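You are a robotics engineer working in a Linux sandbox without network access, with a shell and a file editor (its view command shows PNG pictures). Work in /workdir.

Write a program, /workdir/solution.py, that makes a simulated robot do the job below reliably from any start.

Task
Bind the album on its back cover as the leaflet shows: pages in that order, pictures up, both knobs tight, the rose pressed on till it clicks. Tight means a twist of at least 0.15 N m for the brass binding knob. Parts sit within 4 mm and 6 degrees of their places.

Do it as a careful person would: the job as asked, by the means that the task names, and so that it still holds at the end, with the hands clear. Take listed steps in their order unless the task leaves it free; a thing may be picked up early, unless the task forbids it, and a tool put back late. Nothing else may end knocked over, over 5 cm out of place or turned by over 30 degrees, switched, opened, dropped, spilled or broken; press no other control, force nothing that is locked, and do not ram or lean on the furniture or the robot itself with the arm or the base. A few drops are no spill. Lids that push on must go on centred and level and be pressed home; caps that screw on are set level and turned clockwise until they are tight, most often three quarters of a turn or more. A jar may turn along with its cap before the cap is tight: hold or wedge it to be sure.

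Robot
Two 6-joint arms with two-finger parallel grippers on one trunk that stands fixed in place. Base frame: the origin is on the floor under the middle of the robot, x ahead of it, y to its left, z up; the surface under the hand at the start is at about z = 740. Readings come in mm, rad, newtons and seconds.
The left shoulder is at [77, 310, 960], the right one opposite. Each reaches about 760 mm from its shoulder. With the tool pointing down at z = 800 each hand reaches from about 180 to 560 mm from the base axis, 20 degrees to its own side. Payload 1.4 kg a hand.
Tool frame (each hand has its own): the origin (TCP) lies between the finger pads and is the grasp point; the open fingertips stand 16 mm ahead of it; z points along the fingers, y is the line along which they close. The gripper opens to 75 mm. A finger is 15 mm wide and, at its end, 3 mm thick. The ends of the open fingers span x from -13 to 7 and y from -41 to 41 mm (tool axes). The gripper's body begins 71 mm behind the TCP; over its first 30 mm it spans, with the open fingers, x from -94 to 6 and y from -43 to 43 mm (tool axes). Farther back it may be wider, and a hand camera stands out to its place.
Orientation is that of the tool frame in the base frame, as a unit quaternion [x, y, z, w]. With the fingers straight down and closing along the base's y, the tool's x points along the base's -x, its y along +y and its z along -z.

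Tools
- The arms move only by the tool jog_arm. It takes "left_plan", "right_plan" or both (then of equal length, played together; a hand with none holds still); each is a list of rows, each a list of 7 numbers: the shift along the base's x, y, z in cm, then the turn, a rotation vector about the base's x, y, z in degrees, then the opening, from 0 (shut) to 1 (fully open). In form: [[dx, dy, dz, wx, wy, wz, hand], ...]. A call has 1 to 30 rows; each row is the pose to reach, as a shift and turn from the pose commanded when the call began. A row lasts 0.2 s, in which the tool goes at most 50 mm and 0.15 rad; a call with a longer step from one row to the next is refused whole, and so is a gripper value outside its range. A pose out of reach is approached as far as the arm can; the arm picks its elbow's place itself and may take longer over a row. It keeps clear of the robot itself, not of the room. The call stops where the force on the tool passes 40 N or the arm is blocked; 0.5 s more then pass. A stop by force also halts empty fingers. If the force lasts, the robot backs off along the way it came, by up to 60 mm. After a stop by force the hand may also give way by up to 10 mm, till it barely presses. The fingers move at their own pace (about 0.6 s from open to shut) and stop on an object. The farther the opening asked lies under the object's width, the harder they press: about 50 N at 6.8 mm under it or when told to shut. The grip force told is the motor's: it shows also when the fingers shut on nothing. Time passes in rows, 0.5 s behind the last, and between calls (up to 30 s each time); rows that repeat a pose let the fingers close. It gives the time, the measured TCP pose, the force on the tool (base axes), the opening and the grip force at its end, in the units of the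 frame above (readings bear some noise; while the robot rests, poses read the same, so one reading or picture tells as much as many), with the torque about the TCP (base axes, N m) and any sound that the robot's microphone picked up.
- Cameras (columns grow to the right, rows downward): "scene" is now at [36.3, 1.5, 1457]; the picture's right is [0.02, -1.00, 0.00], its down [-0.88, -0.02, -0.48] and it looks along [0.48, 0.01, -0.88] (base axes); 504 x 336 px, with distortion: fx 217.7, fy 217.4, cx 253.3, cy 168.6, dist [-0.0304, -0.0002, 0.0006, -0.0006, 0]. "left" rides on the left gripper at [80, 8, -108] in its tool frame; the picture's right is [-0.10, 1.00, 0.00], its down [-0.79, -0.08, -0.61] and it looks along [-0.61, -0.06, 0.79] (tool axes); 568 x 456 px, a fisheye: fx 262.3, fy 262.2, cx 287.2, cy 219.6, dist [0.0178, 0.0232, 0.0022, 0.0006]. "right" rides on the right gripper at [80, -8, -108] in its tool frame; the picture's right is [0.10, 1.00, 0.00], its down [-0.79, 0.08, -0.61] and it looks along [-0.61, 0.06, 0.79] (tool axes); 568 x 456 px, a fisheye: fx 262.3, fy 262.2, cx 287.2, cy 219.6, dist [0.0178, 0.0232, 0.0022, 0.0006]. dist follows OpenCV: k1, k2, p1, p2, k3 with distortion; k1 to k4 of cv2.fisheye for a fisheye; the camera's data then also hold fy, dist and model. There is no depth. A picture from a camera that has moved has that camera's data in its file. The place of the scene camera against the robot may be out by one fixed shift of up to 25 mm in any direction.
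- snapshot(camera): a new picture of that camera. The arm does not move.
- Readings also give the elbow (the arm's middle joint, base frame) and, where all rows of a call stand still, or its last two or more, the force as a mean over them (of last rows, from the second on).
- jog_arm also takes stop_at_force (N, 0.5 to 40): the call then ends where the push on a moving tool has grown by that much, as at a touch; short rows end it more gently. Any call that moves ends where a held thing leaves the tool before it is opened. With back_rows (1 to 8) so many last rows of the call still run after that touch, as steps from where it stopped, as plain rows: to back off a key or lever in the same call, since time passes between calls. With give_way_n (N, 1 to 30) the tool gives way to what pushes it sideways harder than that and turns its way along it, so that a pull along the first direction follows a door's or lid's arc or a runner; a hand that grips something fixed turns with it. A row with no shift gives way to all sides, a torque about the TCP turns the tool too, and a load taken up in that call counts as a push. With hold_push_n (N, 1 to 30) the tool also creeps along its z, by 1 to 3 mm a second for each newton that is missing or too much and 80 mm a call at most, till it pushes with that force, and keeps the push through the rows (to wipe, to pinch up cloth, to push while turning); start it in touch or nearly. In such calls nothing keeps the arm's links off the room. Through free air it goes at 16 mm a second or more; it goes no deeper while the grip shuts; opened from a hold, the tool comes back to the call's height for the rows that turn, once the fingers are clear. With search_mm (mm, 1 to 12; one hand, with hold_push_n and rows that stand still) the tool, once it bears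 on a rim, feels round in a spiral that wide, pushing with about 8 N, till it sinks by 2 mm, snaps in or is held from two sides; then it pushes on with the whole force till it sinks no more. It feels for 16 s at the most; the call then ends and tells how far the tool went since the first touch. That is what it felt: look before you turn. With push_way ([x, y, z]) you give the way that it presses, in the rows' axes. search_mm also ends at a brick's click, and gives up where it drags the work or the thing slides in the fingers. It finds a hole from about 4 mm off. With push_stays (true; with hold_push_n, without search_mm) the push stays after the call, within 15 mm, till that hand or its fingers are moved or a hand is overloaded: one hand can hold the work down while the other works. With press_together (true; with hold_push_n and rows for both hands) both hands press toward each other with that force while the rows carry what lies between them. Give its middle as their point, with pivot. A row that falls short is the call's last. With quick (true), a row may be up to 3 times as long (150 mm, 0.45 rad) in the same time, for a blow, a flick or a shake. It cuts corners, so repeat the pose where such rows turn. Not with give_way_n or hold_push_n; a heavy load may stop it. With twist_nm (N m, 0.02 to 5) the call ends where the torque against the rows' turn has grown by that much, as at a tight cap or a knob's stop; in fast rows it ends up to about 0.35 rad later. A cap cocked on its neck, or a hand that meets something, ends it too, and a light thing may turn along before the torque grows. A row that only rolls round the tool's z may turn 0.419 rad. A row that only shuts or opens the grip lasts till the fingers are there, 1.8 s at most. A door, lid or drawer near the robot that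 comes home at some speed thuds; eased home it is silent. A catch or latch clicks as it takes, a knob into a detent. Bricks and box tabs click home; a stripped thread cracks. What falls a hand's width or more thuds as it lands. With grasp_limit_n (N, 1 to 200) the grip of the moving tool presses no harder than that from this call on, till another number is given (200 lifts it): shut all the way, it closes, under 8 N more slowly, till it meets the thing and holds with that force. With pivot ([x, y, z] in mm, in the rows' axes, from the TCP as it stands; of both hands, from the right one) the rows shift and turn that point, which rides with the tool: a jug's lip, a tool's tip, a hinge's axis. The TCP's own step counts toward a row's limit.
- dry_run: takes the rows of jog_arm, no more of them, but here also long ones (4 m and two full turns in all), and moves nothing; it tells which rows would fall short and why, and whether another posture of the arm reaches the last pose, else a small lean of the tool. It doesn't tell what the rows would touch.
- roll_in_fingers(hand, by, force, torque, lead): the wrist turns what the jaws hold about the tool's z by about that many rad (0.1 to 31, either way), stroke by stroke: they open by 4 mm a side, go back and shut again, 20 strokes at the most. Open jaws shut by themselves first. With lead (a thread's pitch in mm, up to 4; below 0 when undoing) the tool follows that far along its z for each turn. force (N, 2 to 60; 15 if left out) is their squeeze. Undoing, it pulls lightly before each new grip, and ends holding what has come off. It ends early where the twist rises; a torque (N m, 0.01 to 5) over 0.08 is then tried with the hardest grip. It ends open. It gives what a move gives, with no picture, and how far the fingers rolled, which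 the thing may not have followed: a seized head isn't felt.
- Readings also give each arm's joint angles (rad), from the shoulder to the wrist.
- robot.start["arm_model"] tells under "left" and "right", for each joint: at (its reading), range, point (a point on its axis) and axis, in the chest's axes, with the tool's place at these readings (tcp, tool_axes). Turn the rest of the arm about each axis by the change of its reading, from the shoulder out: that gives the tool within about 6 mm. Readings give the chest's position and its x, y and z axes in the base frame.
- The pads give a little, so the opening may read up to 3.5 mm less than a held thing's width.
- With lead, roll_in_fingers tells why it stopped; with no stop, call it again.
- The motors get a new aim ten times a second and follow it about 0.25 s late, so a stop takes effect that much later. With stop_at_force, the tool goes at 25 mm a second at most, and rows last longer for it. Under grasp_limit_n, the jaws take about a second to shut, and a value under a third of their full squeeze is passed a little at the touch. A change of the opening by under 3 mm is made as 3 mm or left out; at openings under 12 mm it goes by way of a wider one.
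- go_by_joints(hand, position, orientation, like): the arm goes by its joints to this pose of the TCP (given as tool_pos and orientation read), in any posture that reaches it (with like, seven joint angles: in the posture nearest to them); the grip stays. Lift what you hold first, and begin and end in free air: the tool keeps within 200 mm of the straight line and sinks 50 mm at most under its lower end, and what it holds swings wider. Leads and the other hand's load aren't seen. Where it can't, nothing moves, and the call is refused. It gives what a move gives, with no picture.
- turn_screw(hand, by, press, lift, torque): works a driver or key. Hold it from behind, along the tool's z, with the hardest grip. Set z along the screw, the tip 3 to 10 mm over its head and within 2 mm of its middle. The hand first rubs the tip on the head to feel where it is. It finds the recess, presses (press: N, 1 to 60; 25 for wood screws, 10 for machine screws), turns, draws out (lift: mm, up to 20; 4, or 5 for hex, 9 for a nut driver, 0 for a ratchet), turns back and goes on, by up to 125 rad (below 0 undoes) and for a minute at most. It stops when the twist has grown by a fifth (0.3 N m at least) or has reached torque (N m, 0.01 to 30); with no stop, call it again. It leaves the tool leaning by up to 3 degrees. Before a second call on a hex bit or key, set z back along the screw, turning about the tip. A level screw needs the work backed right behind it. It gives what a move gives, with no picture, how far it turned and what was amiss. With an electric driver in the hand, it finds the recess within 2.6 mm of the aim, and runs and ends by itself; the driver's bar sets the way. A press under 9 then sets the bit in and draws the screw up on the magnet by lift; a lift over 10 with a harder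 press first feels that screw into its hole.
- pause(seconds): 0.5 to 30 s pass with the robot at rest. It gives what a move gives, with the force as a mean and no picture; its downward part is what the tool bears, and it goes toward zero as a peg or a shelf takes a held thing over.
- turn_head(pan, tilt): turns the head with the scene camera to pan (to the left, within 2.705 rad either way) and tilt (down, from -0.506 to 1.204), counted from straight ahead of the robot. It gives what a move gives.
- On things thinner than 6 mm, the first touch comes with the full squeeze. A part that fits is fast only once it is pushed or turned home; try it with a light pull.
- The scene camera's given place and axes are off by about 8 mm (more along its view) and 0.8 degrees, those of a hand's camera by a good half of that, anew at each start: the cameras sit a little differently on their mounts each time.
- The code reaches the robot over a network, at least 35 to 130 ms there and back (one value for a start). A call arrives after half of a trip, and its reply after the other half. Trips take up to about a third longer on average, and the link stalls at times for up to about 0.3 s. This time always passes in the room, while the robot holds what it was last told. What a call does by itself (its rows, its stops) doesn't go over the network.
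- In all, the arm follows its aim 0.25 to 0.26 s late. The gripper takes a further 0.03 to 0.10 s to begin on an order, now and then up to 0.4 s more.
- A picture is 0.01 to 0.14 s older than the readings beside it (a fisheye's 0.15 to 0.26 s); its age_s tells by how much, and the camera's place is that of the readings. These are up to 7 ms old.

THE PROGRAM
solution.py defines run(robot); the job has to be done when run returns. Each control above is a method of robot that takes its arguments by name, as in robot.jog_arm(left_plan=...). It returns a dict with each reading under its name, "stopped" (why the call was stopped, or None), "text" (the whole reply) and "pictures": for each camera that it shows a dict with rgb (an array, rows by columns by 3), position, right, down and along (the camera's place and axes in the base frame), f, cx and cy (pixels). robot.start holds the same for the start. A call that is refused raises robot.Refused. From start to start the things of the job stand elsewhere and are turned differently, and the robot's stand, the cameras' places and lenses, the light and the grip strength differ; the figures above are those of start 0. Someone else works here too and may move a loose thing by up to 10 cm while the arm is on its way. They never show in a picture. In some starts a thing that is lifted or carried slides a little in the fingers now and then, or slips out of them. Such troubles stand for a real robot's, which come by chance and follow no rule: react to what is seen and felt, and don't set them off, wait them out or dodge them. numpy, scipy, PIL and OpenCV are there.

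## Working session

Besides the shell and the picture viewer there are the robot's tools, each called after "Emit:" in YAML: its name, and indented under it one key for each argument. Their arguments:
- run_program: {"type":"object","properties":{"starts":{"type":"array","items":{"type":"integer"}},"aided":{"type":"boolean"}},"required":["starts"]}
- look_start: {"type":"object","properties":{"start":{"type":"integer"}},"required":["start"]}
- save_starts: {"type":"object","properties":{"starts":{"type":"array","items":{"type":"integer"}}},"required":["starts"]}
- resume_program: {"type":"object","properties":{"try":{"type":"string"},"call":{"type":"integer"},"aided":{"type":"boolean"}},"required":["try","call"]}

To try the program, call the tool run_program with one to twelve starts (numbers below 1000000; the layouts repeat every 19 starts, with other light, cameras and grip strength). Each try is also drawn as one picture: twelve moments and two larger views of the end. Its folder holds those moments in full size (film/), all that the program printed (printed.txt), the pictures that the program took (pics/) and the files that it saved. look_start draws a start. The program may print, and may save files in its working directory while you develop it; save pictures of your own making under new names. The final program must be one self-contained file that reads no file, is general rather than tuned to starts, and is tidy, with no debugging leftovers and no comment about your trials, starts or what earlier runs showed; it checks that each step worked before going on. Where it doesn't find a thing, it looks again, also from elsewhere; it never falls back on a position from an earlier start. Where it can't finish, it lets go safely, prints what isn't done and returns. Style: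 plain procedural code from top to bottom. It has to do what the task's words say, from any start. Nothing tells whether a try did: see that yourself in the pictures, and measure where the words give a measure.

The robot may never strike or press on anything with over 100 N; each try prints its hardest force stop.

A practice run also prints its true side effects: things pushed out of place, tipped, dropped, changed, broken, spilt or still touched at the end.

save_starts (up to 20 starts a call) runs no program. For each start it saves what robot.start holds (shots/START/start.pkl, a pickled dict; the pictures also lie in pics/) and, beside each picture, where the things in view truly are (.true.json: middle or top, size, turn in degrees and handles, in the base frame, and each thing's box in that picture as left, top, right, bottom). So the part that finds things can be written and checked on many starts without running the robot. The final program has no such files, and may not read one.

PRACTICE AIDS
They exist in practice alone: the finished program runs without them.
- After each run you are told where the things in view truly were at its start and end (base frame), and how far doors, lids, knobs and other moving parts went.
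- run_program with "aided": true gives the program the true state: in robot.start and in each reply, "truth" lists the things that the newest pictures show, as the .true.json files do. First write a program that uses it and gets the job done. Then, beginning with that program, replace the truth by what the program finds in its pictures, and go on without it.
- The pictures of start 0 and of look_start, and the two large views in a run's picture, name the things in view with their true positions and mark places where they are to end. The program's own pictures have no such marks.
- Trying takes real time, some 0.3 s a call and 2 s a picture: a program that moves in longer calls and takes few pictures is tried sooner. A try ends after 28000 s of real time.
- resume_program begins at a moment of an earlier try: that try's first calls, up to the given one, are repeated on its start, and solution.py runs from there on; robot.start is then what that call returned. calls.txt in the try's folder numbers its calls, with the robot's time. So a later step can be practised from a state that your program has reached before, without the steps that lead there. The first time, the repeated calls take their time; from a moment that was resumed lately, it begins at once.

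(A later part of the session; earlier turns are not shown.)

View /tmp/s.png

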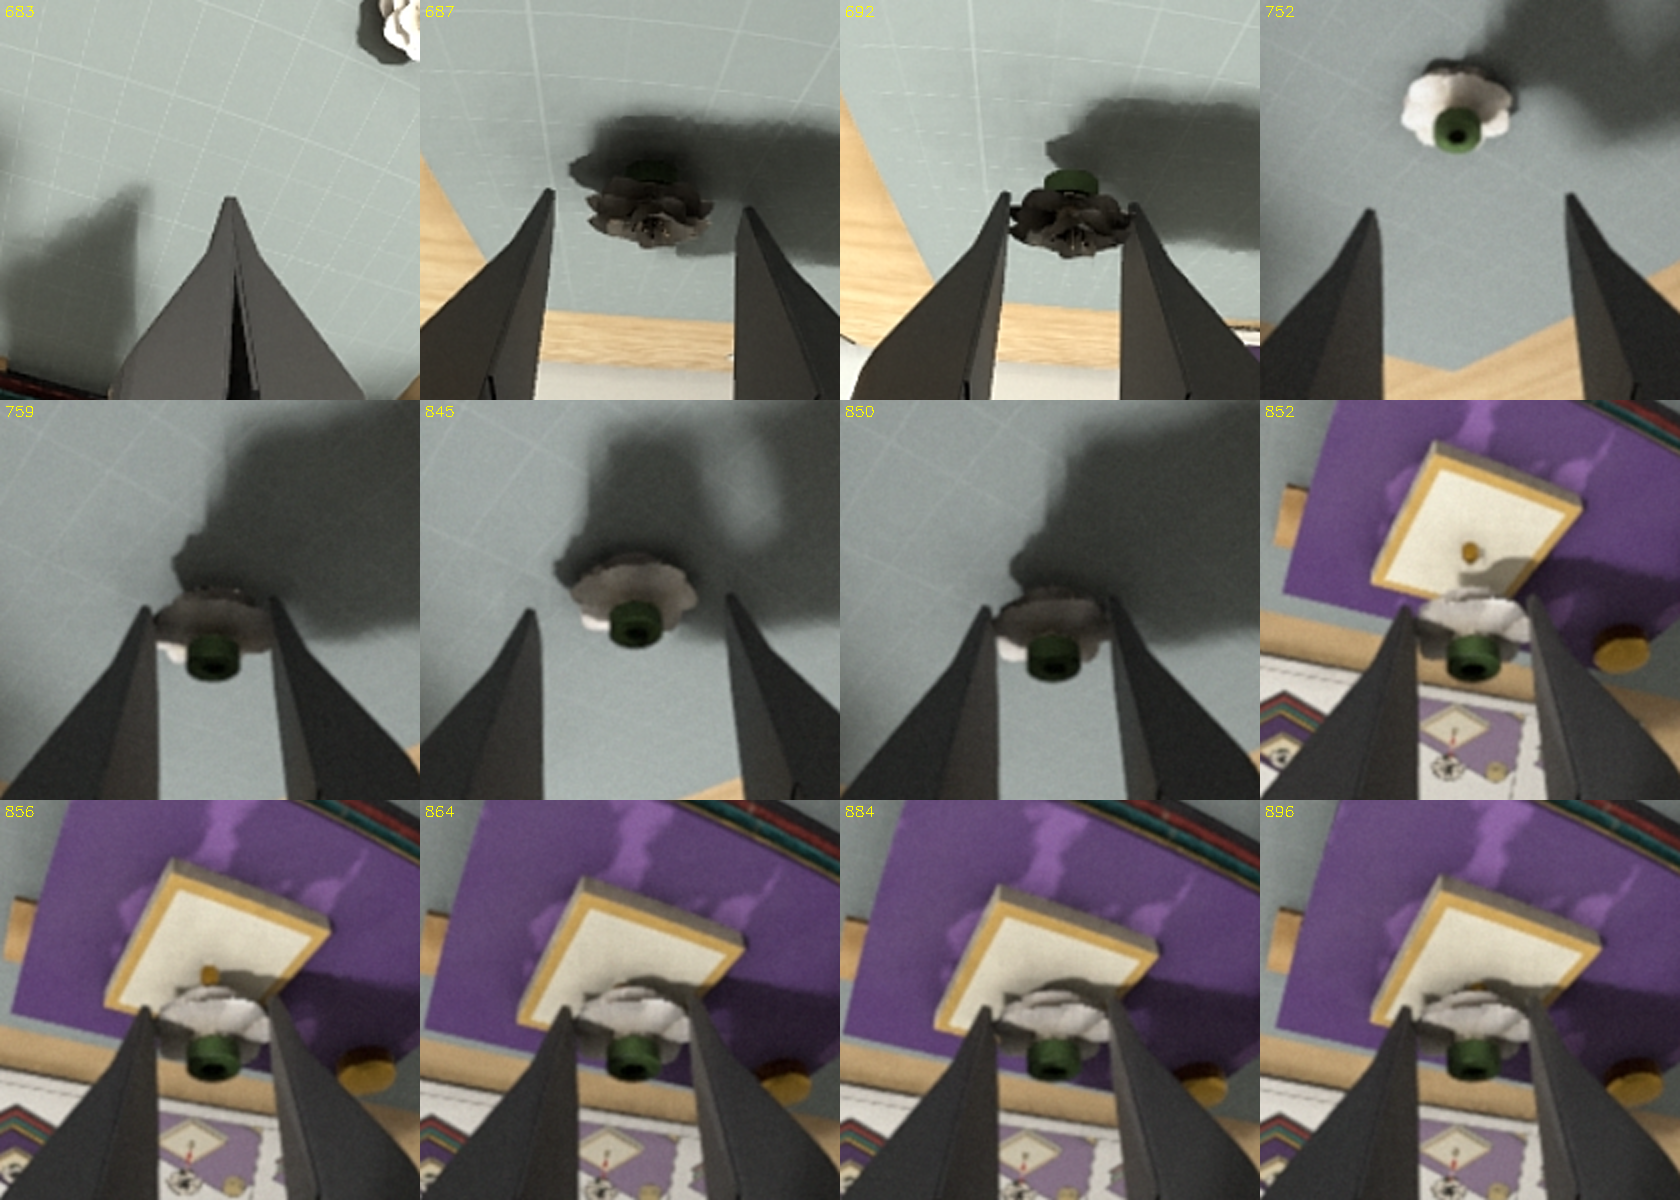

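```bash
cd /workdir; ls; wc -l src/* solution.py; cat build.sh; ls dev | head -100
```

```text
__pycache__
build.sh
dev
lst.py
lst2.py
pics
runs
shots
solution.py
src
start0
   154 src/a_head.py
   259 src/b_arm.py
   322 src/c_cam.py
    92 src/d_setup.py
    45 src/dev.py
   421 src/e_parts.py
   187 src/f_plan.py
   333 src/g_act.py
   187 src/z_main.py
  2000 solution.py
  4000 total
#!/bin/bash
# ./build.sh MAIN  -> dev build with logging
cd /workdir; cat src/[a-y]_*.py ${1:-src/z_main.py} src/dev.py > solution.py; python3 -m py_compile solution.py
__pycache__
bench_027_start19.pkl
bench_030_start24.pkl
bench_030_start26.pkl
bench_030_start30.pkl
bench_031_start40.pkl
bench_031_start41.pkl
bench_031_start42.pkl
bench_032_start47.pkl
bench_032_start48.pkl
bench_032_start62.pkl
cal
cal.py
calls.py
calpics.py
calref0.pkl
calref1.pkl
collect.py
data.py
e1.py
ed.py
geo.py
grid.py
kin.py
looks.py
looks_027_start19.pkl
looks_027_start34.pkl
looks_030_start24.pkl
looks_030_start26.pkl
looks_030_start30.pkl
looks_030_start37.pkl
looks_031_start39.pkl
looks_031_start40.pkl
looks_031_start41.pkl
looks_031_start42.pkl
looks_031_start43.pkl
looks_032_start47.pkl
looks_032_start48.pkl
looks_032_start62.pkl
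main_probe.py
main_settle.py
main_survey.py
pic.py
pics_007_start0.pkl
pics_007_start12.pkl
pics_007_start18.pkl
pics_007_start5.pkl
plot.py
reg16.pkl
replay.py
rose.pkl
rose2.pkl
rosefit.py
samples.pkl
sheet.py
state.pkl
state.py
state_014_start11_326.pkl
state_016_start11_23.pkl
state_017_start11_54.pkl
state_018_start11_32.pkl
state_020_start11_66.pkl
state_021_start11_16.pkl
state_024_start11_49.pkl
state_027_start34_544.pkl
state_26.pkl
summ.py
t1.py
t10.py
t11.py
t12.py
t13.py
t14.py
t15.py
t16.py
t17.py
t18.py
t19.py
t2.py
t20.py
t21.py
t22.py
t23.py
t24.py
t25.py
t26.py
t27.py
t28.py
t29.py
t3.py
t30.py
t31.py
t32.py
t33.py
t34.py
t35.py
t36.py
t37.py
t4.py
t40.py
```

```bash
cd /workdir; cat src/a_head.py src/b_arm.py
```

```text
"""Bind the board album: thread pages and spacer rings on the posts, screw on the knobs, press on the rose.

Lengths are in mm. A pose is a 4x4 matrix. The hand cameras are located on the grid of the project board,
so all things are measured in one frame that does not depend on the arms' readings.
"""
from itertools import product

import cv2
import numpy as np
from scipy.optimize import linprog
from scipy.spatial.transform import Rotation

SIDE = {"left": 1, "right": -1}
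JOINTS = [0, 1, 3, 4, 5, 6]
STIFFNESS = np.array([80.0, 80, 80, 10, 10, 10])
OPENING = 75.0
TABLE_Z = 740.0
BOARD_Z = 748.0
BOARD_HALF = np.array([170.0, 420.0])
BOARD_FROM_JIG = np.array([-45.0, 0.0])
LABEL_AT, LABEL_HALF = np.array([-152.0, -368.0]), np.array([11.0, 44.0])
GRID = 20.0
WOOD = [0.15, -0.55], [0.5, -0.12]
TRAVEL_Z = 836.0
CLEAR_Z = 818.0
LAG = np.array([0, 0, 2.8])
NEAREST_X = 150.0
LEAFLET_SLOPE = 0.45
UP = np.array([0.0, 0.0, 1.0])
# Outline of a finger as its camera sees it: tool x, thickness outward from the pad, tool z.
FINGER = np.array([[9.7, 14, -35], [8.8, 6.3, -13.7], [6.9, 2.8, 16], [6.9, 0, 16], [-6.1, 0, 16], [-40.8, 0, -35]])

# Points on the shut fingers, on the gripper's body and camera, and on the camera's line of sight, in the tool frame.
FINGER_POINTS = np.array([[x, side * y, z] for z, thick, xs in ((16, 3, (-6, 0, 7)), (8, 4, (-11, 7)), (0, 5, (-17, -4, 8)),
                                                               (-15, 7, (-27, -9, 9)), (-35, 14, (-41, -15, 10)))
                          for x in xs for y in (0.1, thick) for side in (-1, 1)])
BULK_POINTS = np.array([[x, y, -71.0] for x in (-94, -60, -27, 6) for y in (-45, 0, 45)]
                       + [[x, y, z] for x, z in ((58, -100), (80, -98), (100, -112)) for y in (-25, 0, 25)])
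SIGHT_POINTS = np.linspace([16, 0, -9], [48, 0, -58], 5)
GRIP_STYLES = np.array([[pitch, lift] for pitch in (-30, -20, -10, 0, 5, 10, 15, 20, 25, 30, 35, 40) for lift in (0, 2.5)])
RELAY_COST = 6.0

JIG_HALF = np.array([68.0, 91.0])
COVER_HALF = np.array([57.5, 80.0])
COVER_SLAB = 4.0
HOLES = np.array([[32.0, 63.0], [-32.0, 63.0]])
# A post is a shaft with a collar, over which it narrows to its tip. Heights are above the board.
SHAFT_RADIUS, COLLAR_RADIUS, TIP_RADIUS = 2.4, 3.0, 2.0
COLLAR_Z, POST_TOP = 41.5, 48.5
# A knob starts this high on its thread, which has a lead of 1 mm. It is turned this far as it is set on,
# and in the end to this twist (N m).
THREAD_START, FIRST_TURN, TIGHT = 5.7, 60, 0.24
PLAQUE_AT = np.array([0.0, -25.0])
PLAQUE_HALF = np.array([30.0, 25.0])
STUD_RADIUS = 2.5
# The rose as flat balls: height of the middle, radius and half thickness.
BLOSSOM, ROSE_HEART, ROSE_BASE = (12.7, 19.0, 7.7), (15.0, 6.0, 3.0), (2.8, 7.5, 4.0)
PETAL_TINT, PETAL_SPREAD = np.array([0.11, -0.07]), np.array([0.075, 0.15])
# A part's pose has its origin in the middle of its underside. tint is its colour against the board's.
# ledges are where it can catch on its way down: height above the board, play, and how far it sinks once past.
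PAGE = dict(count=1, half=np.array([54.0, 76.0]), slab=3.0, plaque=11.0, height=11.0, hole=4.0, grip_z=4.5, room=22,
            ledges=[(POST_TOP, 2.0, 2), (COLLAR_Z, 1.0, 2)])
PARTS = {
    "red page": dict(PAGE, tint=(0.8, -0.07)),
    "teal page": dict(PAGE, tint=(-0.58, 0.0)),
    "yellow page": dict(PAGE, tint=(0.25, -0.9)),
    "front cover": dict(PAGE, half=COVER_HALF, slab=4.0, plaque=12.0, height=18.0, hole=3.5, grip_z=5.5, tint=(0.29, 0.42),
                        ledges=[(POST_TOP, 1.5, 2), (COLLAR_Z, 0.5, 2)]),
    "ring": dict(count=6, radius=9.0, height=8.0, rim=(8.9, 0.8, 7.2), bore=(3.5, 7.2, 7.2), grip_z=1.5, room=14, rights_from=45,
                 ledges=[(POST_TOP, 1.6, 2), (COLLAR_Z, 0.6, 2)]),
    "knob": dict(count=2, radius=12.0, height=12.0, rim=(11.5, 0.0, 10.6), grip_z=2.5, room=16, rights_from=45,
                 ledges=[(POST_TOP, 1.3, 0.9)]),
    "rose": dict(count=1, radius=17.5, height=20.0, grip_z=5.0, room=20, rights_from=10, ledges=[(55.0, 2.2, 2.5)]),
}
FLAT_DOUBT = [1.5, 1.5, 0.02, 0.02, 0.02, 0.02]

arms = {}
world = dict(loose=[], placed=[], mirages=[], clicked=False)


class Setback(Exception):
    """A step didn't work and has to be taken up anew."""


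TROUBLES = Setback, ValueError, cv2.error


def require(condition, trouble):
    if not condition:
        raise Setback(trouble)


# ---------------------------------------------------------------- poses

def pose(place, yaw=0.0):
    T = np.eye(4)
    T[:3, :3] = Rotation.from_euler("z", yaw, degrees=True).as_matrix()
    T[:3, 3] = place
    return T


def hand_pose(place, yaw, pitch=0.0):
    """Fingers down, leaning by pitch so that they point away from the camera's side."""
    T = pose(place, yaw)
    T[:3, :3] = T[:3, :3] @ Rotation.from_euler("y", 180 - pitch, degrees=True).as_matrix()
    return T


def nudge(T, step):
    """Shift a pose by step[:3] and turn it about its own origin by the rotation vector step[3:]."""
    N = T.copy()
    N[:3, 3] += step[:3]
    if len(step) == 6:
        N[:3, :3] = Rotation.from_rotvec(step[3:]).as_matrix() @ T[:3, :3]
    return N


def gap(T, T0):
    """The step that nudges T0 to T."""
    return np.r_[T[:3, 3] - T0[:3, 3], Rotation.from_matrix(T[:3, :3] @ T0[:3, :3].T).as_rotvec()]


def apply(T, points):
    return np.asarray(points, float) @ T[:3, :3].T + T[:3, 3]


def inverse(T):
    return np.linalg.inv(T)


def frame(axes, place):
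    u, _, vt = np.linalg.svd(np.array(axes, float).T)
    T = np.eye(4)
    T[:3, :3] = u @ vt
    T[:3, 3] = place
    return T


def length(v):
    return np.linalg.norm(v, axis=-1)


def wrap(angle, period=360.0):
    return (angle + period / 2) % period - period / 2


def yaw_of(T):
    return np.degrees(np.arctan2(T[1, 0], T[0, 0]))


def tilt_of(T):
    return np.degrees(np.arccos(np.clip(T[2, 2], -1, 1)))


# ---------------------------------------------------------------- arm model

def set_up_arm(start, hand):
    model = start["arm_model"][hand]
    chest = np.array(start["chest position"], float)
    axes = np.array(model["axis"])[JOINTS]
    arm = dict(hand=hand, at=np.array(model["at"])[JOINTS], limits=np.array(model["range"])[JOINTS],
               points=np.array(model["point"])[JOINTS] + chest, axes=axes / length(axes)[:, None],
               home=frame(model["tool_axes"], model["tcp"] + chest), opening=OPENING,
               samples=[], contrasts=[], errors=0 * ERROR_PRIOR, doubt=np.diag(ERROR_PRIOR ** 2), local=None, load=None, parked=False)
    arm["told_mount"] = arm["mount"] = told_mount(hand)
    measure_links(arm)
    arms[hand] = arm
    note_readings(start)
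    arm["command"] = arm["read"]


def told_mount(hand):
    place = np.array([80.0, 8 * SIDE[hand], -108])
    along = np.array([0, 0, -4.0]) - place
    along /= length(along)
    right = np.array([place[1], -place[0], 0]) / -length(place[:2])
    return frame([right, np.cross(along, right), along], place)


def note_readings(reply):
    world["clicked"] |= any(word in str(reply.get("heard")) for word in ("snap", "click"))
    for hand, arm in arms.items():
        T = np.eye(4)
        T[:3, :3] = Rotation.from_quat(reply[hand + "_orientation"]).as_matrix()
        T[:3, 3] = reply[hand + "_tool_pos"]
        arm.update(read=T, q=np.array(reply[hand + "_joint angles"])[JOINTS], width=reply[hand + "_gripper_width"],
                   force=np.array(reply.get(hand + "_mean force", reply[hand + "_force"])),
                   moment=np.array(reply[hand + "_moment"]))


def kinematics(arm, q):
    """Tool pose, Jacobian and joint places at joint angles q."""
    R, t = np.eye(3), np.zeros(3)
    axes, places = np.empty((6, 3)), np.empty((6, 3))
    turns = Rotation.from_rotvec(arm["axes"] * (q - arm["at"])[:, None]).as_matrix()
    for j, (axis, point, turn) in enumerate(zip(arm["axes"], arm["points"], turns)):
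        axes[j], places[j] = R @ axis, R @ point + t
        t = t + R @ (point - turn @ point)
        R = R @ turn
    T = np.eye(4)
    T[:3, :3], T[:3, 3] = R, t
    T = T @ arm["home"]
    return T, np.vstack([np.cross(axes, T[:3, 3] - places).T, axes.T]), places


def measure_links(arm):
    """The arm's links in its own plane, as complex numbers, with the arm pointing ahead and the tool down."""
    q = arm["at"] * [0, 1, 1, 1, 0, 0] + [0, 0, 0, 0, np.pi / 2, 0]
    T, jacobian, _ = kinematics(arm, q)
    q[3] += np.arctan2(T[0, 2], -T[2, 2]) * np.sign(jacobian[4, 3])
    T, jacobian, places = kinematics(arm, q)
    wrist = np.r_[places[5, :2], places[4, 2]]
    flat = np.vstack([places[:4], wrist])[:, [0, 2]] @ [1, 1j]
    arm.update(square_q=q, square=T[:3, :3], wrist=apply(inverse(T), wrist), shoulder=flat[1] - flat[0].real,
               links=np.diff(flat[1:]), signs=np.sign(jacobian[[5, 4, 4, 4, 3, 5], range(6)]))


def solve_joints(arm, T, strict=True):
    """Joint angles that put the tool at a pose, or at each of a stack of poses; if strict, NaN where it is out of reach."""
    poses = np.reshape(T, (-1, 4, 4))
    wrist = poses[:, :3, :3] @ arm["wrist"] + poses[:, :3, 3]
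    out = (wrist[:, :2] - arm["points"][0, :2]) @ [1, 1j]
    facing = Rotation.from_rotvec(-np.angle(out)[:, None] * UP)
    pitch, lean, roll = (facing * Rotation.from_matrix(poses[:, :3, :3] @ arm["square"].T)).as_euler("YXZ").T
    upper, fore, drop = arm["links"]
    span = np.abs(out) + 1j * wrist[:, 2] - drop * np.exp(-1j * pitch) - arm["shoulder"]
    cosine = (np.abs(span) ** 2 - abs(upper) ** 2 - abs(fore) ** 2) / (2 * abs(upper) * abs(fore))
    elbow = np.arccos(np.clip(cosine, -1, 1)) + np.angle(fore / upper)
    shoulder = np.angle((upper + fore * np.exp(-1j * elbow)) / span)
    turns = np.stack([np.angle(out), shoulder, elbow, pitch - shoulder - elbow, lean, roll], 1)
    q = arm["square_q"] + turns * arm["signs"]
    if strict:
        q[(np.abs(cosine) > 1) | np.any((q < arm["limits"][:, 0]) | (q > arm["limits"][:, 1]), 1)] = np.nan
    return q.reshape(*np.shape(T)[:-2], 6)


# Joint offsets, sag of four joints under gravity, place of the base, what is left of the camera's mounting,
# and shifts that grow with each joint's angle.
ERROR_PRIOR = np.r_[np.radians([1.5, 1, 1, 4, 4, 4]), 0.02, 0.02, 0.05, 0.05, 15, 15, 8, 1, 1, 1, np.radians([0.4] * 3),
                    np.repeat([12, 12, 12, 12, 6, 1], 3)]
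ERROR_NOISE = np.r_[0.8, 0.8, 0.8, np.radians([0.2] * 3)]


def error_terms(arm, q):
    """How each error of the arm moves the true tool away from where it is read."""
    T, jacobian, places = kinematics(arm, q)
    lever = np.cross(jacobian[3:].T, apply(T, [-44, 0, -130]) - places)[:, 2] / 1000
    shift = np.eye(6)[:, :3]
    return np.hstack([jacobian, (jacobian * lever)[:, 1:5], shift, np.kron(np.eye(2), T[:3, :3]),
                      np.kron(q - [0, 0.7, 1.2, 1, np.pi / 2, 0], shift)])


def reading_error(arm, q):
    error = error_terms(arm, q) @ arm["errors"]
    if arm["local"] is not None:
        near_q, rest = arm["local"]
        error = error + rest * np.exp(-np.sum((q - near_q) ** 2) / 0.3)
    return error


def true_tool(arm):
    return nudge(arm["read"], reading_error(arm, arm["q"]))


def command_for(arm, T):
    """The pose to command so that the true tool stands at T, or None where that is out of reach."""
    command = T
    for _ in range(4):
        command = nudge(T, -reading_error(arm, solve_joints(arm, command, False)))
    return None if np.isnan(solve_joints(arm, command)[0]) else command


def reach_for(arm, T):
    command = command_for(arm, T)
    require(command is not None, "a pose is out of reach")
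    return command


def learn_errors(arm):
    """Fit the arm's errors to all camera poses measured so far."""
    information, pull = np.diag(ERROR_PRIOR ** -2), 0
    to_tool = inverse(arm["mount"])
    for q, terms, read, camera in arm["samples"]:
        error = gap(camera @ to_tool, read)
        weighted = terms.T / ERROR_NOISE ** 2
        information, pull = information + weighted @ terms, pull + weighted @ error
    arm["doubt"] = np.linalg.inv(information)
    arm["errors"] = arm["doubt"] @ pull
    arm["local"] = q, error - terms @ arm["errors"]


# ---------------------------------------------------------------- moving

def send(robot, arm, commands, opening=None, **options):
    """Play commanded poses. Returns whether they were played to the end."""
    if opening is not None:
        arm["opening"] = float(np.clip(opening, 0, OPENING))
    for first in range(0, len(commands), 30):
        part = commands[first:first + 30]
        steps = [gap(T, arm["command"]) for T in part]
        rows = [[float(v) for v in (*(s[:3] / 10), *np.degrees(s[3:]), arm["opening"] / OPENING)] for s in steps]
        reply = robot.jog_arm(**{arm["hand"] + "_plan": rows}, **options)
        note_readings(reply)
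        arm["stopped"] = reply["stopped"] or ""
        whole = not arm["stopped"] and "out of reach" not in reply["text"]
        arm["command"] = part[-1] if whole else arm["read"]
        if arm["load"] and ("left the tool" in arm["stopped"] or arm["width"] < arm["load"]["width"] - 6):
            thing, arm["load"] = arm["load"], None
            world["lost"] = thing["kind"], (true_tool(arm) @ thing["in_hand"] @ pose(UP * PARTS[thing["kind"]]["height"] / 2))[:3, 3]
            raise Setback(f"the {thing['kind']} slipped out of the fingers")
        if not whole:
            return False
    return True


def fill_rows(start, poses, stride=45.0):
    """Put poses in between, so that no row is too long."""
    rows = []
    for T in poses:
        step = gap(T, start)
        count = int(max(length(step[:3]) / stride, length(step[3:]) / 0.14)) + 1
        rows += [nudge(start, step * k / count) for k in range(1, count + 1)]
        start = T
    return rows


def hand_outline(arm):
    """Outer points of the hand and of what it holds, in the tool frame."""
    points = [FINGER_POINTS + np.sign(FINGER_POINTS) * [0, arm["opening"] / 2, 0], BULK_POINTS]
    if arm["load"]:
        for T, half, radius, _ in blocks_of(dict(arm["load"], pose=arm["load"]["in_hand"])):
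            points.append(apply(T, [[x, y, 0] * np.r_[half + radius, 0] for x in (-1, 1) for y in (-1, 1)]))
    return np.vstack(points)


def keep_clear(arm, command, wall=True):
    """Raise a commanded pose over the album and draw it back from the leaflet, within the arm's reach."""
    points = apply(nudge(command, reading_error(arm, solve_joints(arm, command, False))), hand_outline(arm))
    rise = max(0, CLEAR_Z - points[:, 2].min())
    back = max(0, beyond_leaflet(points + rise * UP).max() + 12) if wall and "board" in world else 0
    command = nudge(command, [-back, 0, rise])
    inward = np.r_[arm["points"][0, :2] - command[:2, 3], 0]
    for pull in range(0, 60, 5):
        T = nudge(command, inward * pull / length(inward))
        if solve_joints(arm, T)[2] > 0.4:
            return T
    return command


def swing(arm, T0, T1):
    """Poses from T0 to T1 along the joints, no lower than the line between the ends."""
    q0, q1 = solve_joints(arm, np.array([T0, T1]))
    q0 = arm["q"] if np.isnan(q0[0]) else q0
    count = int(max(length(gap(T1, T0)[:3]) / 36, np.abs(q1 - q0).max() / 0.11)) + 1
    poses = [T0]
    for share in np.arange(1, count) / count:
        T = kinematics(arm, q0 + share * (q1 - q0))[0]
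        T[2, 3] = max(T[2, 3], T0[2, 3] + share * (T1[2, 3] - T0[2, 3]))
        poses.append(T)
    return poses + [T1]


def travel(robot, arm, T, opening=None):
    """Rise, swing across and sink to the true pose T, with the other arm out of the way. Returns whether it got there."""
    end = command_for(arm, T)
    if end is None:
        return False
    for other in arms.values():
        if other is not arm and not other["parked"] and "board" in world:
            arm["parked"] = True
            park(robot, other)
    arm["parked"] = False
    for _ in range(3):
        start, over = keep_clear(arm, arm["command"], False), keep_clear(arm, end, False)
        way = [keep_clear(arm, T) for T in swing(arm, start, over)]
        whole = send(robot, arm, fill_rows(arm["command"], [start, *way, over, over, end]), opening)
        lag = gap(arm["read"], arm["command"])
        if arm["stopped"] or whole and length(lag[:3]) < 14 and length(lag[3:]) < 0.035:
            return whole
        arm["command"] = arm["read"]
    return False


def park(robot, arm):
    side = SIDE[arm["hand"]]
    arm["parked"] = travel(robot, arm, hand_pose([270, 430 * side, 960], 20 * side), OPENING)


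def slide(robot, arm, step, opening=None, **options):
    """Shift the tool in a straight line from where it is commanded. Returns whether it went all the way."""
    return send(robot, arm, fill_rows(arm["command"], [nudge(arm["command"], step)], 15), opening, **options)


def set_fingers(robot, arm, opening, **options):
    send(robot, arm, [arm["command"]] * 2, opening, **options)


def come_down(robot, arm, command, point, **options):
    """Sink onto a commanded pose, always by the same stroke, so that the joints' friction acts alike each time."""
    out = np.r_[command[:2, 3] - arm["points"][0, :2], 0]
    turn = 0.045 * out / length(out) + 0.03 * UP
    high = nudge(command, 18 * UP)
    rocked = nudge(high, np.r_[np.cross(turn, high[:3, 3] - apply(high, point)), turn])
    rows = fill_rows(arm["command"], [rocked, rocked] + [nudge(command, z * UP) for z in (18, 12, 7, 3, 0)])
    return send(robot, arm, rows, **options)


def pressing(arm, command, force):
    """The command under which the soft joints press straight down with this force, while the tool stays where it is."""
    _, jacobian, _ = kinematics(arm, solve_joints(arm, command, False))
    return nudge(command, jacobian @ (jacobian[2] * -force / 1000 / STIFFNESS))
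```

```bash
cd /workdir; cat src/c_cam.py src/d_setup.py
```

```text
# ---------------------------------------------------------------- cameras

def project(pic, points, camera=None):
    camera = pic["pose"] if camera is None else camera
    p = (np.asarray(points, float) - camera[:3, 3]) @ camera[:3, :3]
    k = pic["dist"]
    if pic["model"] == "fisheye":
        radius = np.hypot(p[..., 0], p[..., 1]) + 1e-9
        angle = np.arctan2(radius, p[..., 2])
        a2 = angle ** 2
        scale = angle * (1 + a2 * (k[0] + a2 * (k[1] + a2 * (k[2] + a2 * k[3])))) / radius
        x, y = p[..., 0] * scale, p[..., 1] * scale
    else:
        depth = np.maximum(p[..., 2], 1e-3)
        a, b = p[..., 0] / depth, p[..., 1] / depth
        r2 = np.minimum(a * a + b * b, 4)
        scale = 1 + r2 * (k[0] + r2 * (k[1] + r2 * k[4]))
        x = a * scale + 2 * k[2] * a * b + k[3] * (r2 + 2 * a * a)
        y = b * scale + k[2] * (r2 + 2 * b * b) + 2 * k[3] * a * b
    return np.stack([pic["f"] * x + pic["cx"], pic["fy"] * y + pic["cy"]], -1)


def fisheye_rays(pic):
    rows, columns = pic["rgb"].shape[:2]
    x, y = np.meshgrid((np.arange(columns) - pic["cx"]) / pic["f"], (np.arange(rows) - pic["cy"]) / pic["fy"])
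    radius = np.hypot(x, y) + 1e-9
    table = np.linspace(0, 1.6, 2000)
    angle = np.interp(radius, table * np.polyval([*pic["dist"][::-1], 1], table ** 2), table)
    return np.stack([x / radius * np.sin(angle), y / radius * np.sin(angle), np.cos(angle)], -1)


def on_plane(camera, rays, z):
    ways = rays @ camera[:3, :3].T
    return camera[:3, 3] + ways * ((z - camera[2, 3]) / np.minimum(ways[..., 2], -1e-3))[..., None]


def blur(image, sigma):
    return cv2.GaussianBlur(image, (0, 0), sigma)


def sample(image, pixels, smooth=False):
    if not pixels.size:
        return np.zeros(pixels.shape[:-1] + image.shape[2:])
    pixels = pixels.astype(np.float32)
    return cv2.remap(image, pixels[..., 0], pixels[..., 1], cv2.INTER_CUBIC if smooth else cv2.INTER_LINEAR)


def plane_points(low, high, z, step):
    """A raster on a level plane; its rows run along x, its columns along y."""
    x, y = np.meshgrid(*map(np.arange, low[:2], high[:2], np.ones(2) * step), indexing="ij")
    return np.stack([x, y, np.full(x.shape, z)], -1)


def take_picture(robot, camera):
    pic = dict(robot.snapshot(camera=camera)["pictures"][camera], camera=camera)
    pic["pose"] = frame([pic["right"], pic["down"], pic["along"]], pic["position"])
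    pic["colour"] = pic["rgb"].astype(np.float32)
    pic["grey"] = pic["colour"] @ np.array([0.3, 0.55, 0.15], np.float32)
    return pic


def tint_of(colour):
    """Red over green and blue over green, as logarithms: this hardly changes in a shadow."""
    return np.log((np.maximum(colour[..., [0, 2]], 0) + 4) / (np.maximum(colour[..., 1:2], 0) + 4))


def gripper_mask(pic, arm):
    """The pixels that the gripper leaves free."""
    free = np.ones(pic["grey"].shape, np.uint8)
    shapes = [np.array([[x, y, z] for x in (-94, 6) for y in (-48, 48) for z in (-71, -101)], float)]
    for side in (-1, 1):
        outline = np.vstack([FINGER, [[10, 27, -71], [-66, 0, -71], [10, 0, -71]]])
        outline[:, 1] = side * (arm["width"] / 2 + outline[:, 1])
        shapes += [outline[1:6], outline[[0, 1, 5, 6, 7, 8]]]
    for shape in shapes:
        hull = cv2.convexHull(np.round(project(pic, shape, arm["mount"])).astype(np.int32))
        cv2.fillConvexPoly(free, hull, 0)
    free[int(project(pic, [6, 0, -71], arm["mount"])[1]):] = 0
    free &= arm["rays"][..., 2] > 0.47
    return cv2.erode(free, np.ones((5, 5)), borderValue=0) > 0


def find_edges(image, pixels, normals, reach, way=None):
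    """For each point the strongest step in the image along its normal: offset in pixels, and height."""
    offsets = np.arange(-reach - 1, reach + 1.1, 0.5)
    profile = sample(image, pixels[:, None] + offsets[None, :, None] * normals[:, None], True)
    steps = (profile[:, 2:] - profile[:, :-2]).reshape(len(pixels), len(offsets) - 2, -1)
    steps = length(steps) if way is None else np.einsum("nkc,nc->nk", steps, way)
    offsets = offsets[1:-1]
    peaks = (steps[:, 1:-1] >= steps[:, :-2]) & (steps[:, 1:-1] > steps[:, 2:])
    merit = np.where(peaks, steps[:, 1:-1] * np.exp(-0.5 * (offsets[1:-1] / reach) ** 2), 0)
    n, k = np.arange(len(pixels)), merit.argmax(1) + 1
    a, b, c = steps[n, k - 1], steps[n, k], steps[n, k + 1]
    fine = np.clip((a - c) / np.minimum(2 * (a - 2 * b + c), -1e-9), -0.5, 0.5)
    return offsets[k] + 0.5 * fine, np.where(merit.max(1) > 0, b, 0)


def outline_pixels(pic, points, outward, tangents, camera=None):
    """Where outline points show in the picture, and the outward normal there."""
    pixels = project(pic, points, camera)
    along = project(pic, points + 0.1 * tangents, camera) - pixels
    normals = np.stack([along[:, 1], -along[:, 0]], 1) / length(along)[:, None]
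    side = np.sum(normals * (project(pic, points + 0.1 * outward, camera) - pixels), 1)
    return pixels, normals * np.where(side < 0, -1, 1)[:, None]


def robust_step(jacobian, offsets, weights, prior, away, scale):
    """Least squares with little weight for outliers; away is how far the estimate is from its prior."""
    step = np.zeros(jacobian.shape[1])
    for spread in scale * np.array([4, 2, 1.4, 1, 1]):
        w = weights / (1 + ((offsets - jacobian @ step) / spread) ** 2) ** 2 / scale ** 2
        step = np.linalg.solve(jacobian.T @ (jacobian * w[:, None]) + prior, jacobian.T @ (w * offsets) - prior @ away)
    return step


def calibrate_mount(arm, pics):
    """Find where the camera sits on its hand from the outline of the open fingers."""
    points, outward, tangents = [], [], []
    for side in (-1, 1):
        corners = FINGER * [1, side, 1] + [0, side * OPENING / 2, 0]
        for a, b, count, out in zip(corners, corners[1:], (8, 10, 3, 4, 14), (side, side, 0, -side, -side)):
            shares = np.linspace(0.15, 0.85, count) if count > 3 else np.full(count, 0.5)
            points += [a + (b - a) * s for s in shares]
            tangents += [b - a] * count
            outward += [[0, out, 0] if out else [1, 0, 0]] * count
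    points, outward, tangents = np.array(points), np.array(outward, float), np.array(tangents)
    pic, told = pics[0], arm["told_mount"]
    grey = np.mean([p["grey"] for p in pics], 0)
    _, normals = outline_pixels(pic, points, outward, tangents, told)
    shifts = np.stack(np.meshgrid(np.arange(-9, 9.1, 0.6), np.arange(-9, 9.1, 0.6), np.arange(-18, 18.1, 1.2)), -1)
    shifts = shifts.reshape(-1, 3) @ told[:3, :3].T
    pixels = project(pic, points - shifts[:, None], told)
    level = np.log(blur(grey, 1) + 10)
    contrast = sample(level, pixels + 1.5 * normals) - sample(level, pixels - 1.5 * normals)
    mount = nudge(told, shifts[np.clip(contrast, -0.1, 0.5).sum(1).argmax()])
    prior = np.diag(np.r_[[10.0] * 3, np.radians([0.15] * 3)] ** -2)
    for reach in (4, 3, 2, 2):
        pixels, normals = outline_pixels(pic, points, outward, tangents, mount)
        offsets, heights = find_edges(blur(grey, 0.6), pixels, normals, reach, np.ones((len(points), 1)))
        jacobian = np.stack([np.sum((project(pic, points, nudge(mount, d)) - pixels) * normals, 1) / 1e-4
                             for d in np.eye(6) * 1e-4], 1)
        mount = nudge(mount, robust_step(jacobian, offsets, heights > 2.5, prior, gap(mount, told), 0.5))
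    arm["mount"] = mount
    return np.mean((np.abs(offsets) < 1) & (heights > 2.5)) > 0.6


# ---------------------------------------------------------------- locating a hand camera on the board's grid

def board_pixels(pic, arm):
    """The pixels that show bare board; the plaques have nearly its colour. Also notes the board's tint in the picture."""
    camera, things = pic["pose"], world["loose"] + world["placed"]
    if arm["load"]:
        things.append(dict(arm["load"], pose=camera @ inverse(arm["mount"]) @ arm["load"]["in_hand"]))
    spots = on_plane(camera, arm["rays"], BOARD_Z)
    inside = hide_blocks(pic, [blocks_of(thing)[1] for thing in things if is_page(thing["kind"])])
    inside &= np.all(np.abs(spots[..., :2] - world["board"]) < BOARD_HALF, -1)
    near = length(spots - camera[:3, 3]) < 2.4 * (camera[2, 3] - BOARD_Z)
    tint, light = tint_of(blur(pic["colour"], 1.5)), blur(pic["grey"], 3)
    expected = arm.get("tint", np.array([-0.05, -0.05]))
    like = inside & (length(tint - expected) < (0.06 if "tint" in arm else 0.4))
    pic["tint"] = expected
    if like.sum() < 500:
        return like & False
    counts, xs, ys = np.histogram2d(*tint[like].T, bins=80, range=[[-0.8, 0.8]] * 2, weights=light[like] ** 2)
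    i, j = np.unravel_index(blur(counts, 1).argmax(), counts.shape)
    pic["tint"] = np.median(tint[like & (length(tint - [xs[i] + 0.01, ys[j] + 0.01]) < 0.08)], 0)
    usual = np.percentile(light[like], 70)
    bare = inside & near & (length((tint - pic["tint"]) * [1.7, 1]) < 0.11) & (light > 0.4 * usual) & (light < 1.35 * usual)
    bare &= np.hypot(*np.gradient(np.log(blur(pic["grey"], 1.3) + 4))) < 0.035
    bare = cv2.morphologyEx(bare.astype(np.uint8), cv2.MORPH_CLOSE, np.ones((3, 3)))
    return cv2.erode(bare, np.ones((7, 7))) > 0


def line_image(pic, bare, sigma):
    """Thin bright lines on the bare board, and the noise in that image."""
    mask = bare.astype(np.float32)
    fine, wide = (blur(pic["grey"] * mask, s) / (blur(mask, s) + 1e-3) for s in (sigma, 2.5 * sigma))
    lines = (fine - wide) * mask
    noise = 1.48 * np.median(np.abs(lines[bare])) + 1e-3
    return np.clip(lines, -4 * noise, 4 * noise).astype(np.float32), noise


def fit_grid(pic, arm, bare, camera):
    """Refine the camera's pose on the grid lines. Returns how far they stand out of the noise, their contrast, and the pose.

    A fit that matches only a part of the grid shows in a lower contrast than the camera's usual one.
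    """
    corner = world["board"] - BOARD_HALF
    rays = arm["rays"][bare]
    light = blur(pic["grey"], 3)[bare]
    spots = on_plane(camera, rays, BOARD_Z)
    votes = line_image(pic, bare, 1.0)[0][bare] * length(spots - camera[:3, 3]) ** -2
    for axis in (0, 1):
        phase = np.bincount(((spots[:, axis] - corner[axis]) * 4 // 1).astype(int) % 80, votes, 80)
        phase = np.convolve(np.tile(phase, 3), np.hanning(13), "same")[80:160]
        camera = nudge(camera, -np.eye(3)[axis] * wrap((phase.argmax() + 0.5) / 4, GRID))
    expected, prior = pic["pose"].copy(), np.diag((3 * pic["doubt"]) ** -2)
    expected[:2, 3] = camera[:2, 3]
    for sigma in (1.4, 0.9):
        lines, noise = line_image(pic, bare, sigma)
        lines, noise = lines[bare], noise * 3.5 * sigma
        narrow, wide = np.hypot(sigma, 0.9), np.hypot(2.5 * sigma, 0.9)
        for _ in range(10):
            spots = on_plane(camera, rays, BOARD_Z)
            sight = spots - camera[:3, 3]
            model, jacobian = 0, 0
            for axis in (0, 1):
                normal = np.eye(3)[axis] - np.outer(sight[:, axis] / sight[:, 2], UP)
                zoom = pic["f"] / length(sight) / length(normal)
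                off = wrap(spots[:, axis] - corner[axis], GRID) * zoom
                a, b = (np.exp(-0.5 * (off / s) ** 2) / s for s in (narrow, wide))
                model = model + light * zoom * (a - b)
                slope = light * zoom ** 2 * off * (b / wide ** 2 - a / narrow ** 2)
                jacobian = jacobian + slope[:, None] * np.hstack([normal, np.cross(sight, normal)])
            contrast = model @ lines / (model @ model)
            if contrast <= 0:
                return 0.0, 0.0, camera
            jacobian = jacobian * contrast / noise
            step = np.linalg.solve(jacobian.T @ jacobian + prior,
                                   jacobian.T @ (lines - contrast * model) / noise - prior @ gap(camera, expected))
            camera = nudge(camera, step)
            if length(step[:3]) < 0.03 * sigma ** 3:
                break
    cells = np.round(gap(camera, pic["pose"])[:2] / GRID)
    return contrast * length(model) / noise, contrast, nudge(camera, np.r_[-GRID * cells, 0])


def search_grid(pic, arm, bare, span):
    """The best fit from those tilts, turns and heights of the camera that make the grid square and of the right size."""
    camera, (lines, _) = pic["pose"], line_image(pic, bare, 1.0)
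    spots = on_plane(camera, arm["rays"][bare], BOARD_Z)
    middle = np.average(spots, 0, length(spots - camera[:3, 3]) ** -4)
    raster = plane_points(middle - 128, middle + 127.5, BOARD_Z, 1.0)
    window = np.exp(-0.5 * (length(raster - middle) / 75) ** 2).astype(np.float32)
    turns, scales = np.meshgrid(np.radians(np.arange(-span, span + 0.1, 0.4)), np.arange(0.87, 1.15, 0.007))
    tried = {}

    def try_tilt(tilt):
        tilted = nudge(camera, np.radians([0, 0, 0, *tilt, 0]))
        image = cv2.copyMakeBorder(sample(lines, project(pic, raster, tilted)) * window, 0, 256, 0, 256, 0)
        spectrum = np.fft.fftshift(length(cv2.dft(image, flags=cv2.DFT_COMPLEX_OUTPUT)))
        score = sum(sample(spectrum, 256 + (512 * order / GRID / scales)[..., None] * np.dstack([np.sin(a), np.cos(a)]))
                    for order in (2, 3, 4) for a in (turns, turns + np.pi / 2))
        best = np.unravel_index(score.argmax(), score.shape)
        rise = (camera[2, 3] - BOARD_Z) * (1 / scales[best] - 1)
        tried[tilt] = score[best], nudge(tilted, np.array([0, 0, rise, 0, 0, -turns[best]]))

    def likeliest(count):
        return sorted(tried, key=lambda tilt: -tried[tilt][0])[:count]

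    for tilt in product(range(-span, span + 1, 2), repeat=2):
        try_tilt(tilt)
    for tilt in {(x + dx, y + dy) for x, y in likeliest(4) for dx, dy in product((-1, 0, 1), repeat=2)} - set(tried):
        try_tilt(tilt)
    return max((fit_grid(pic, arm, bare, tried[tilt][1]) for tilt in likeliest(8)), key=lambda fit: fit[0])


# Lightness at half weight and two colour differences, so that a part's edge outweighs its shadow's.
EDGE_CHANNELS = np.array([[1 / 6, 1, 0], [1 / 6, -1, -1], [1 / 6, 0, 1]], np.float32)


def hand_picture(robot, arm):
    pic = take_picture(robot, arm["hand"])
    if "rays" not in arm:
        arm["rays"] = fisheye_rays(pic)
    pic.update(read=pic["pose"] @ inverse(arm["told_mount"]), q=arm["q"], free=gripper_mask(pic, arm))
    pic["read"][:3, 3] = arm["read"][:3, 3]
    pic["edges"] = blur(np.sqrt(pic["colour"] + 2), 0.6) @ EDGE_CHANNELS
    pic["pose"] = nudge(pic["read"], reading_error(arm, arm["q"])) @ arm["mount"]
    terms = error_terms(arm, arm["q"])
    pic["doubt"] = np.sqrt(np.diag(terms @ arm["doubt"] @ terms.T) + ERROR_NOISE ** 2)
    return pic


def keep_sample(arm, pic, contrast):
    arm["samples"].append((pic["q"], error_terms(arm, pic["q"]), pic["read"], pic["pose"]))
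    arm["contrasts"].append(contrast)
    arm["tint"] = pic["tint"]
    learn_errors(arm)


def pick_cell(pic, camera):
    """The grid repeats. Shift the camera by whole cells, so that the board's edges and the back cover show in their places."""
    raster = plane_points(world["board"] - BOARD_HALF - 60, world["board"] + BOARD_HALF + 60, BOARD_Z, 4.0)
    pixels, ways = project(pic, raster, camera), camera[:3, 3] - raster
    seen = (sample(pic["free"].astype(np.float32), pixels) > 0.99) & (ways[..., 2] > 0.45 * length(ways))
    colour = sample(blur(pic["colour"], 1), pixels)
    tint = tint_of(colour) - pic["tint"]
    board, wood = seen & (length(tint * [1, 0.6]) < 0.045), seen & within(tint, *WOOD)
    board &= colour[..., 1] > 0.5 * np.median(colour[board, 1]) if board.any() else False

    def misfit(shift):
        places = raster[board] + shift
        wrong = np.sum((off_board(places) > 4) | (box_distance(places[:, :2] - world["jig"], COVER_HALF) < -4))
        wrong += np.sum(off_board(raster[wood] + shift) < -4)
        return wrong / 10 + 3 * np.log1p(((gap(camera, pic["pose"])[:3] + shift)[:2] / (pic["doubt"][:2] + 3)) ** 4).sum()

    shifts = plane_points([-GRID] * 2, [GRID + 1] * 2, 0, GRID).reshape(-1, 3)
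    trace("cell", np.sort([misfit(s) for s in shifts])[:3], min(shifts, key=misfit), level=3)
    return nudge(camera, min(shifts, key=misfit))


def look(robot, arm):
    """A picture of a hand's camera with its true pose. "located" tells whether the grid confirmed that pose."""
    pic = hand_picture(robot, arm)
    bare = board_pixels(pic, arm)
    pic["located"] = False
    if bare.sum() > 2500:
        usual, fit = np.median(arm["contrasts"]), fit_grid(pic, arm, bare, pic["pose"])
        trace("first fit", fit[0], fit[1] / usual, level=3)
        if fit[1] < 0.92 * usual or pic["doubt"][0] > 2:
            fit = max(fit, search_grid(pic, arm, bare, 2), key=lambda fit: fit[0])
        score, contrast, camera = fit
        if score > 8 and contrast > 0.65 * usual:
            camera = pick_cell(pic, camera)
            trace("look", score, np.abs(gap(camera, pic["pose"])) * D6, pic["doubt"] * D6, contrast / usual, level=3)
            pic.update(pose=camera, located=True)
            keep_sample(arm, pic, contrast)
    pic["tool"] = pic["pose"] @ inverse(arm["mount"])
    return pic


# ---------------------------------------------------------------- getting to know the place

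def bearing_to(arm, place):
    out = np.asarray(place)[:2] - arm["points"][0, :2]
    return np.degrees(np.arctan2(out[1], out[0]))


def back_cover_match(pic, middle, reach, step):
    """The place near middle that looks most like the dark back cover in its four light brackets."""
    half = np.array([80.0, 102.0])
    raster = plane_points(middle - reach - half, middle + reach + half, BOARD_Z + 4, step)
    pixels = project(pic, raster)
    image = np.log(sample(pic["grey"], pixels) + 10)
    x, y = np.abs(plane_points(-half, half + step / 2, 0, step)[..., :2]).transpose(2, 0, 1)
    template = np.where((x < 57.5) & (y < 80), -1.0, np.where((x > 33) & (x < 68) & (y > 56) & (y < 91), 0.3, 0))
    if "free" in pic:
        seen = sample(pic["free"].astype(np.float32), pixels) > 0.99
        image = np.where(seen, image, np.median(image[seen]) - 0.4)
    score = cv2.matchTemplate(image.astype(np.float32), template.astype(np.float32), cv2.TM_CCOEFF_NORMED)
    i, j = np.unravel_index(score.argmax(), score.shape)
    return raster[i, j, :2] + half, score[i, j]


def find_back_cover(robot):
    for pan, tilt in ((0.15, 1.0), (-0.2, 0.9), (0.5, 0.9)):
        robot.turn_head(pan=pan, tilt=tilt)
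        place, score = back_cover_match(take_picture(robot, "scene"), np.array([480.0, 50.0]), np.array([200, 400]), 2.5)
        if score > 0.6:
            world["jig"], world["board"] = place, place + BOARD_FROM_JIG
            return True
    return False


def view_pose(arm, place, turn, height, back):
    """A pose that looks at place with the hand turned from its bearing; the fingers stay behind the place."""
    yaw = bearing_to(arm, place) + turn
    ahead = np.array([np.cos(np.radians(yaw)), np.sin(np.radians(yaw))])
    for pitch in (0, 10, 20, 30, 40):
        spot = np.asarray(place)[:2] + ahead * (back - 2.5 * pitch)
        T = hand_pose([*spot, height], yaw, pitch)
        q = solve_joints(arm, T)
        if q[2] > 0.6 and q[3] < 1.48:
            return T
    return None


def calibrate(robot, arm):
    """Look at the back cover from several sides, to tie the arm's readings and its camera to the board."""
    pics = []
    for turn in (0, 45, -45, 20, -20, 65, -65):
        T = view_pose(arm, world["jig"], turn, 900, 30)
        if T is None or not travel(robot, arm, T, OPENING):
            continue
        pic = hand_picture(robot, arm)
        bare = board_pixels(pic, arm)
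        if bare.sum() < 5000:
            continue
        pic["pose"] = search_grid(pic, arm, bare, 4 if pics else 8)[2]
        place, match = back_cover_match(pic, world["jig"], 60, 1.0)
        if match < 0.6:
            continue
        if not any(other["samples"] for other in arms.values()):
            world["jig"], world["board"] = place, place + BOARD_FROM_JIG
        pic["pose"] = nudge(pic["pose"], np.r_[world["jig"] - place, 0])
        bare = board_pixels(pic, arm)
        score, contrast, camera = max(fit_grid(pic, arm, bare, pic["pose"]), search_grid(pic, arm, bare, 2), key=lambda fit: fit[0])
        trace("calibrate", arm["hand"], turn, match, contrast * 1000, gap(camera, pic["pose"]) * D6, score)
        if score < 8:
            continue
        pic.update(pose=camera, located=True)
        pics.append(pic)
        mounted = calibrate_mount(arm, pics)
        keep_sample(arm, pic, contrast)
        if len(pics) >= 3 and mounted:
            return pics
    return None


def survey(robot, arm):
    """Pictures of the arm's side of the board."""
    pics = []
    for dx, dy, pitch in ((-110, 150, 0), (-110, 350, 0), (20, 380, 20), (20, 150, 20)):
        place = np.maximum(world["jig"] + [dx, dy * SIDE[arm["hand"]]], [320, -np.inf])
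        poses = [hand_pose([place[0] - back, place[1], 910], bearing_to(arm, place) / 2, pitch) for back in range(0, 200, 20)]
        for T, q in zip(poses, solve_joints(arm, np.array(poses))):
            if q[2] > 0.6:
                if travel(robot, arm, T, 0):
                    pics.append(look(robot, arm))
                break
    return pics
```

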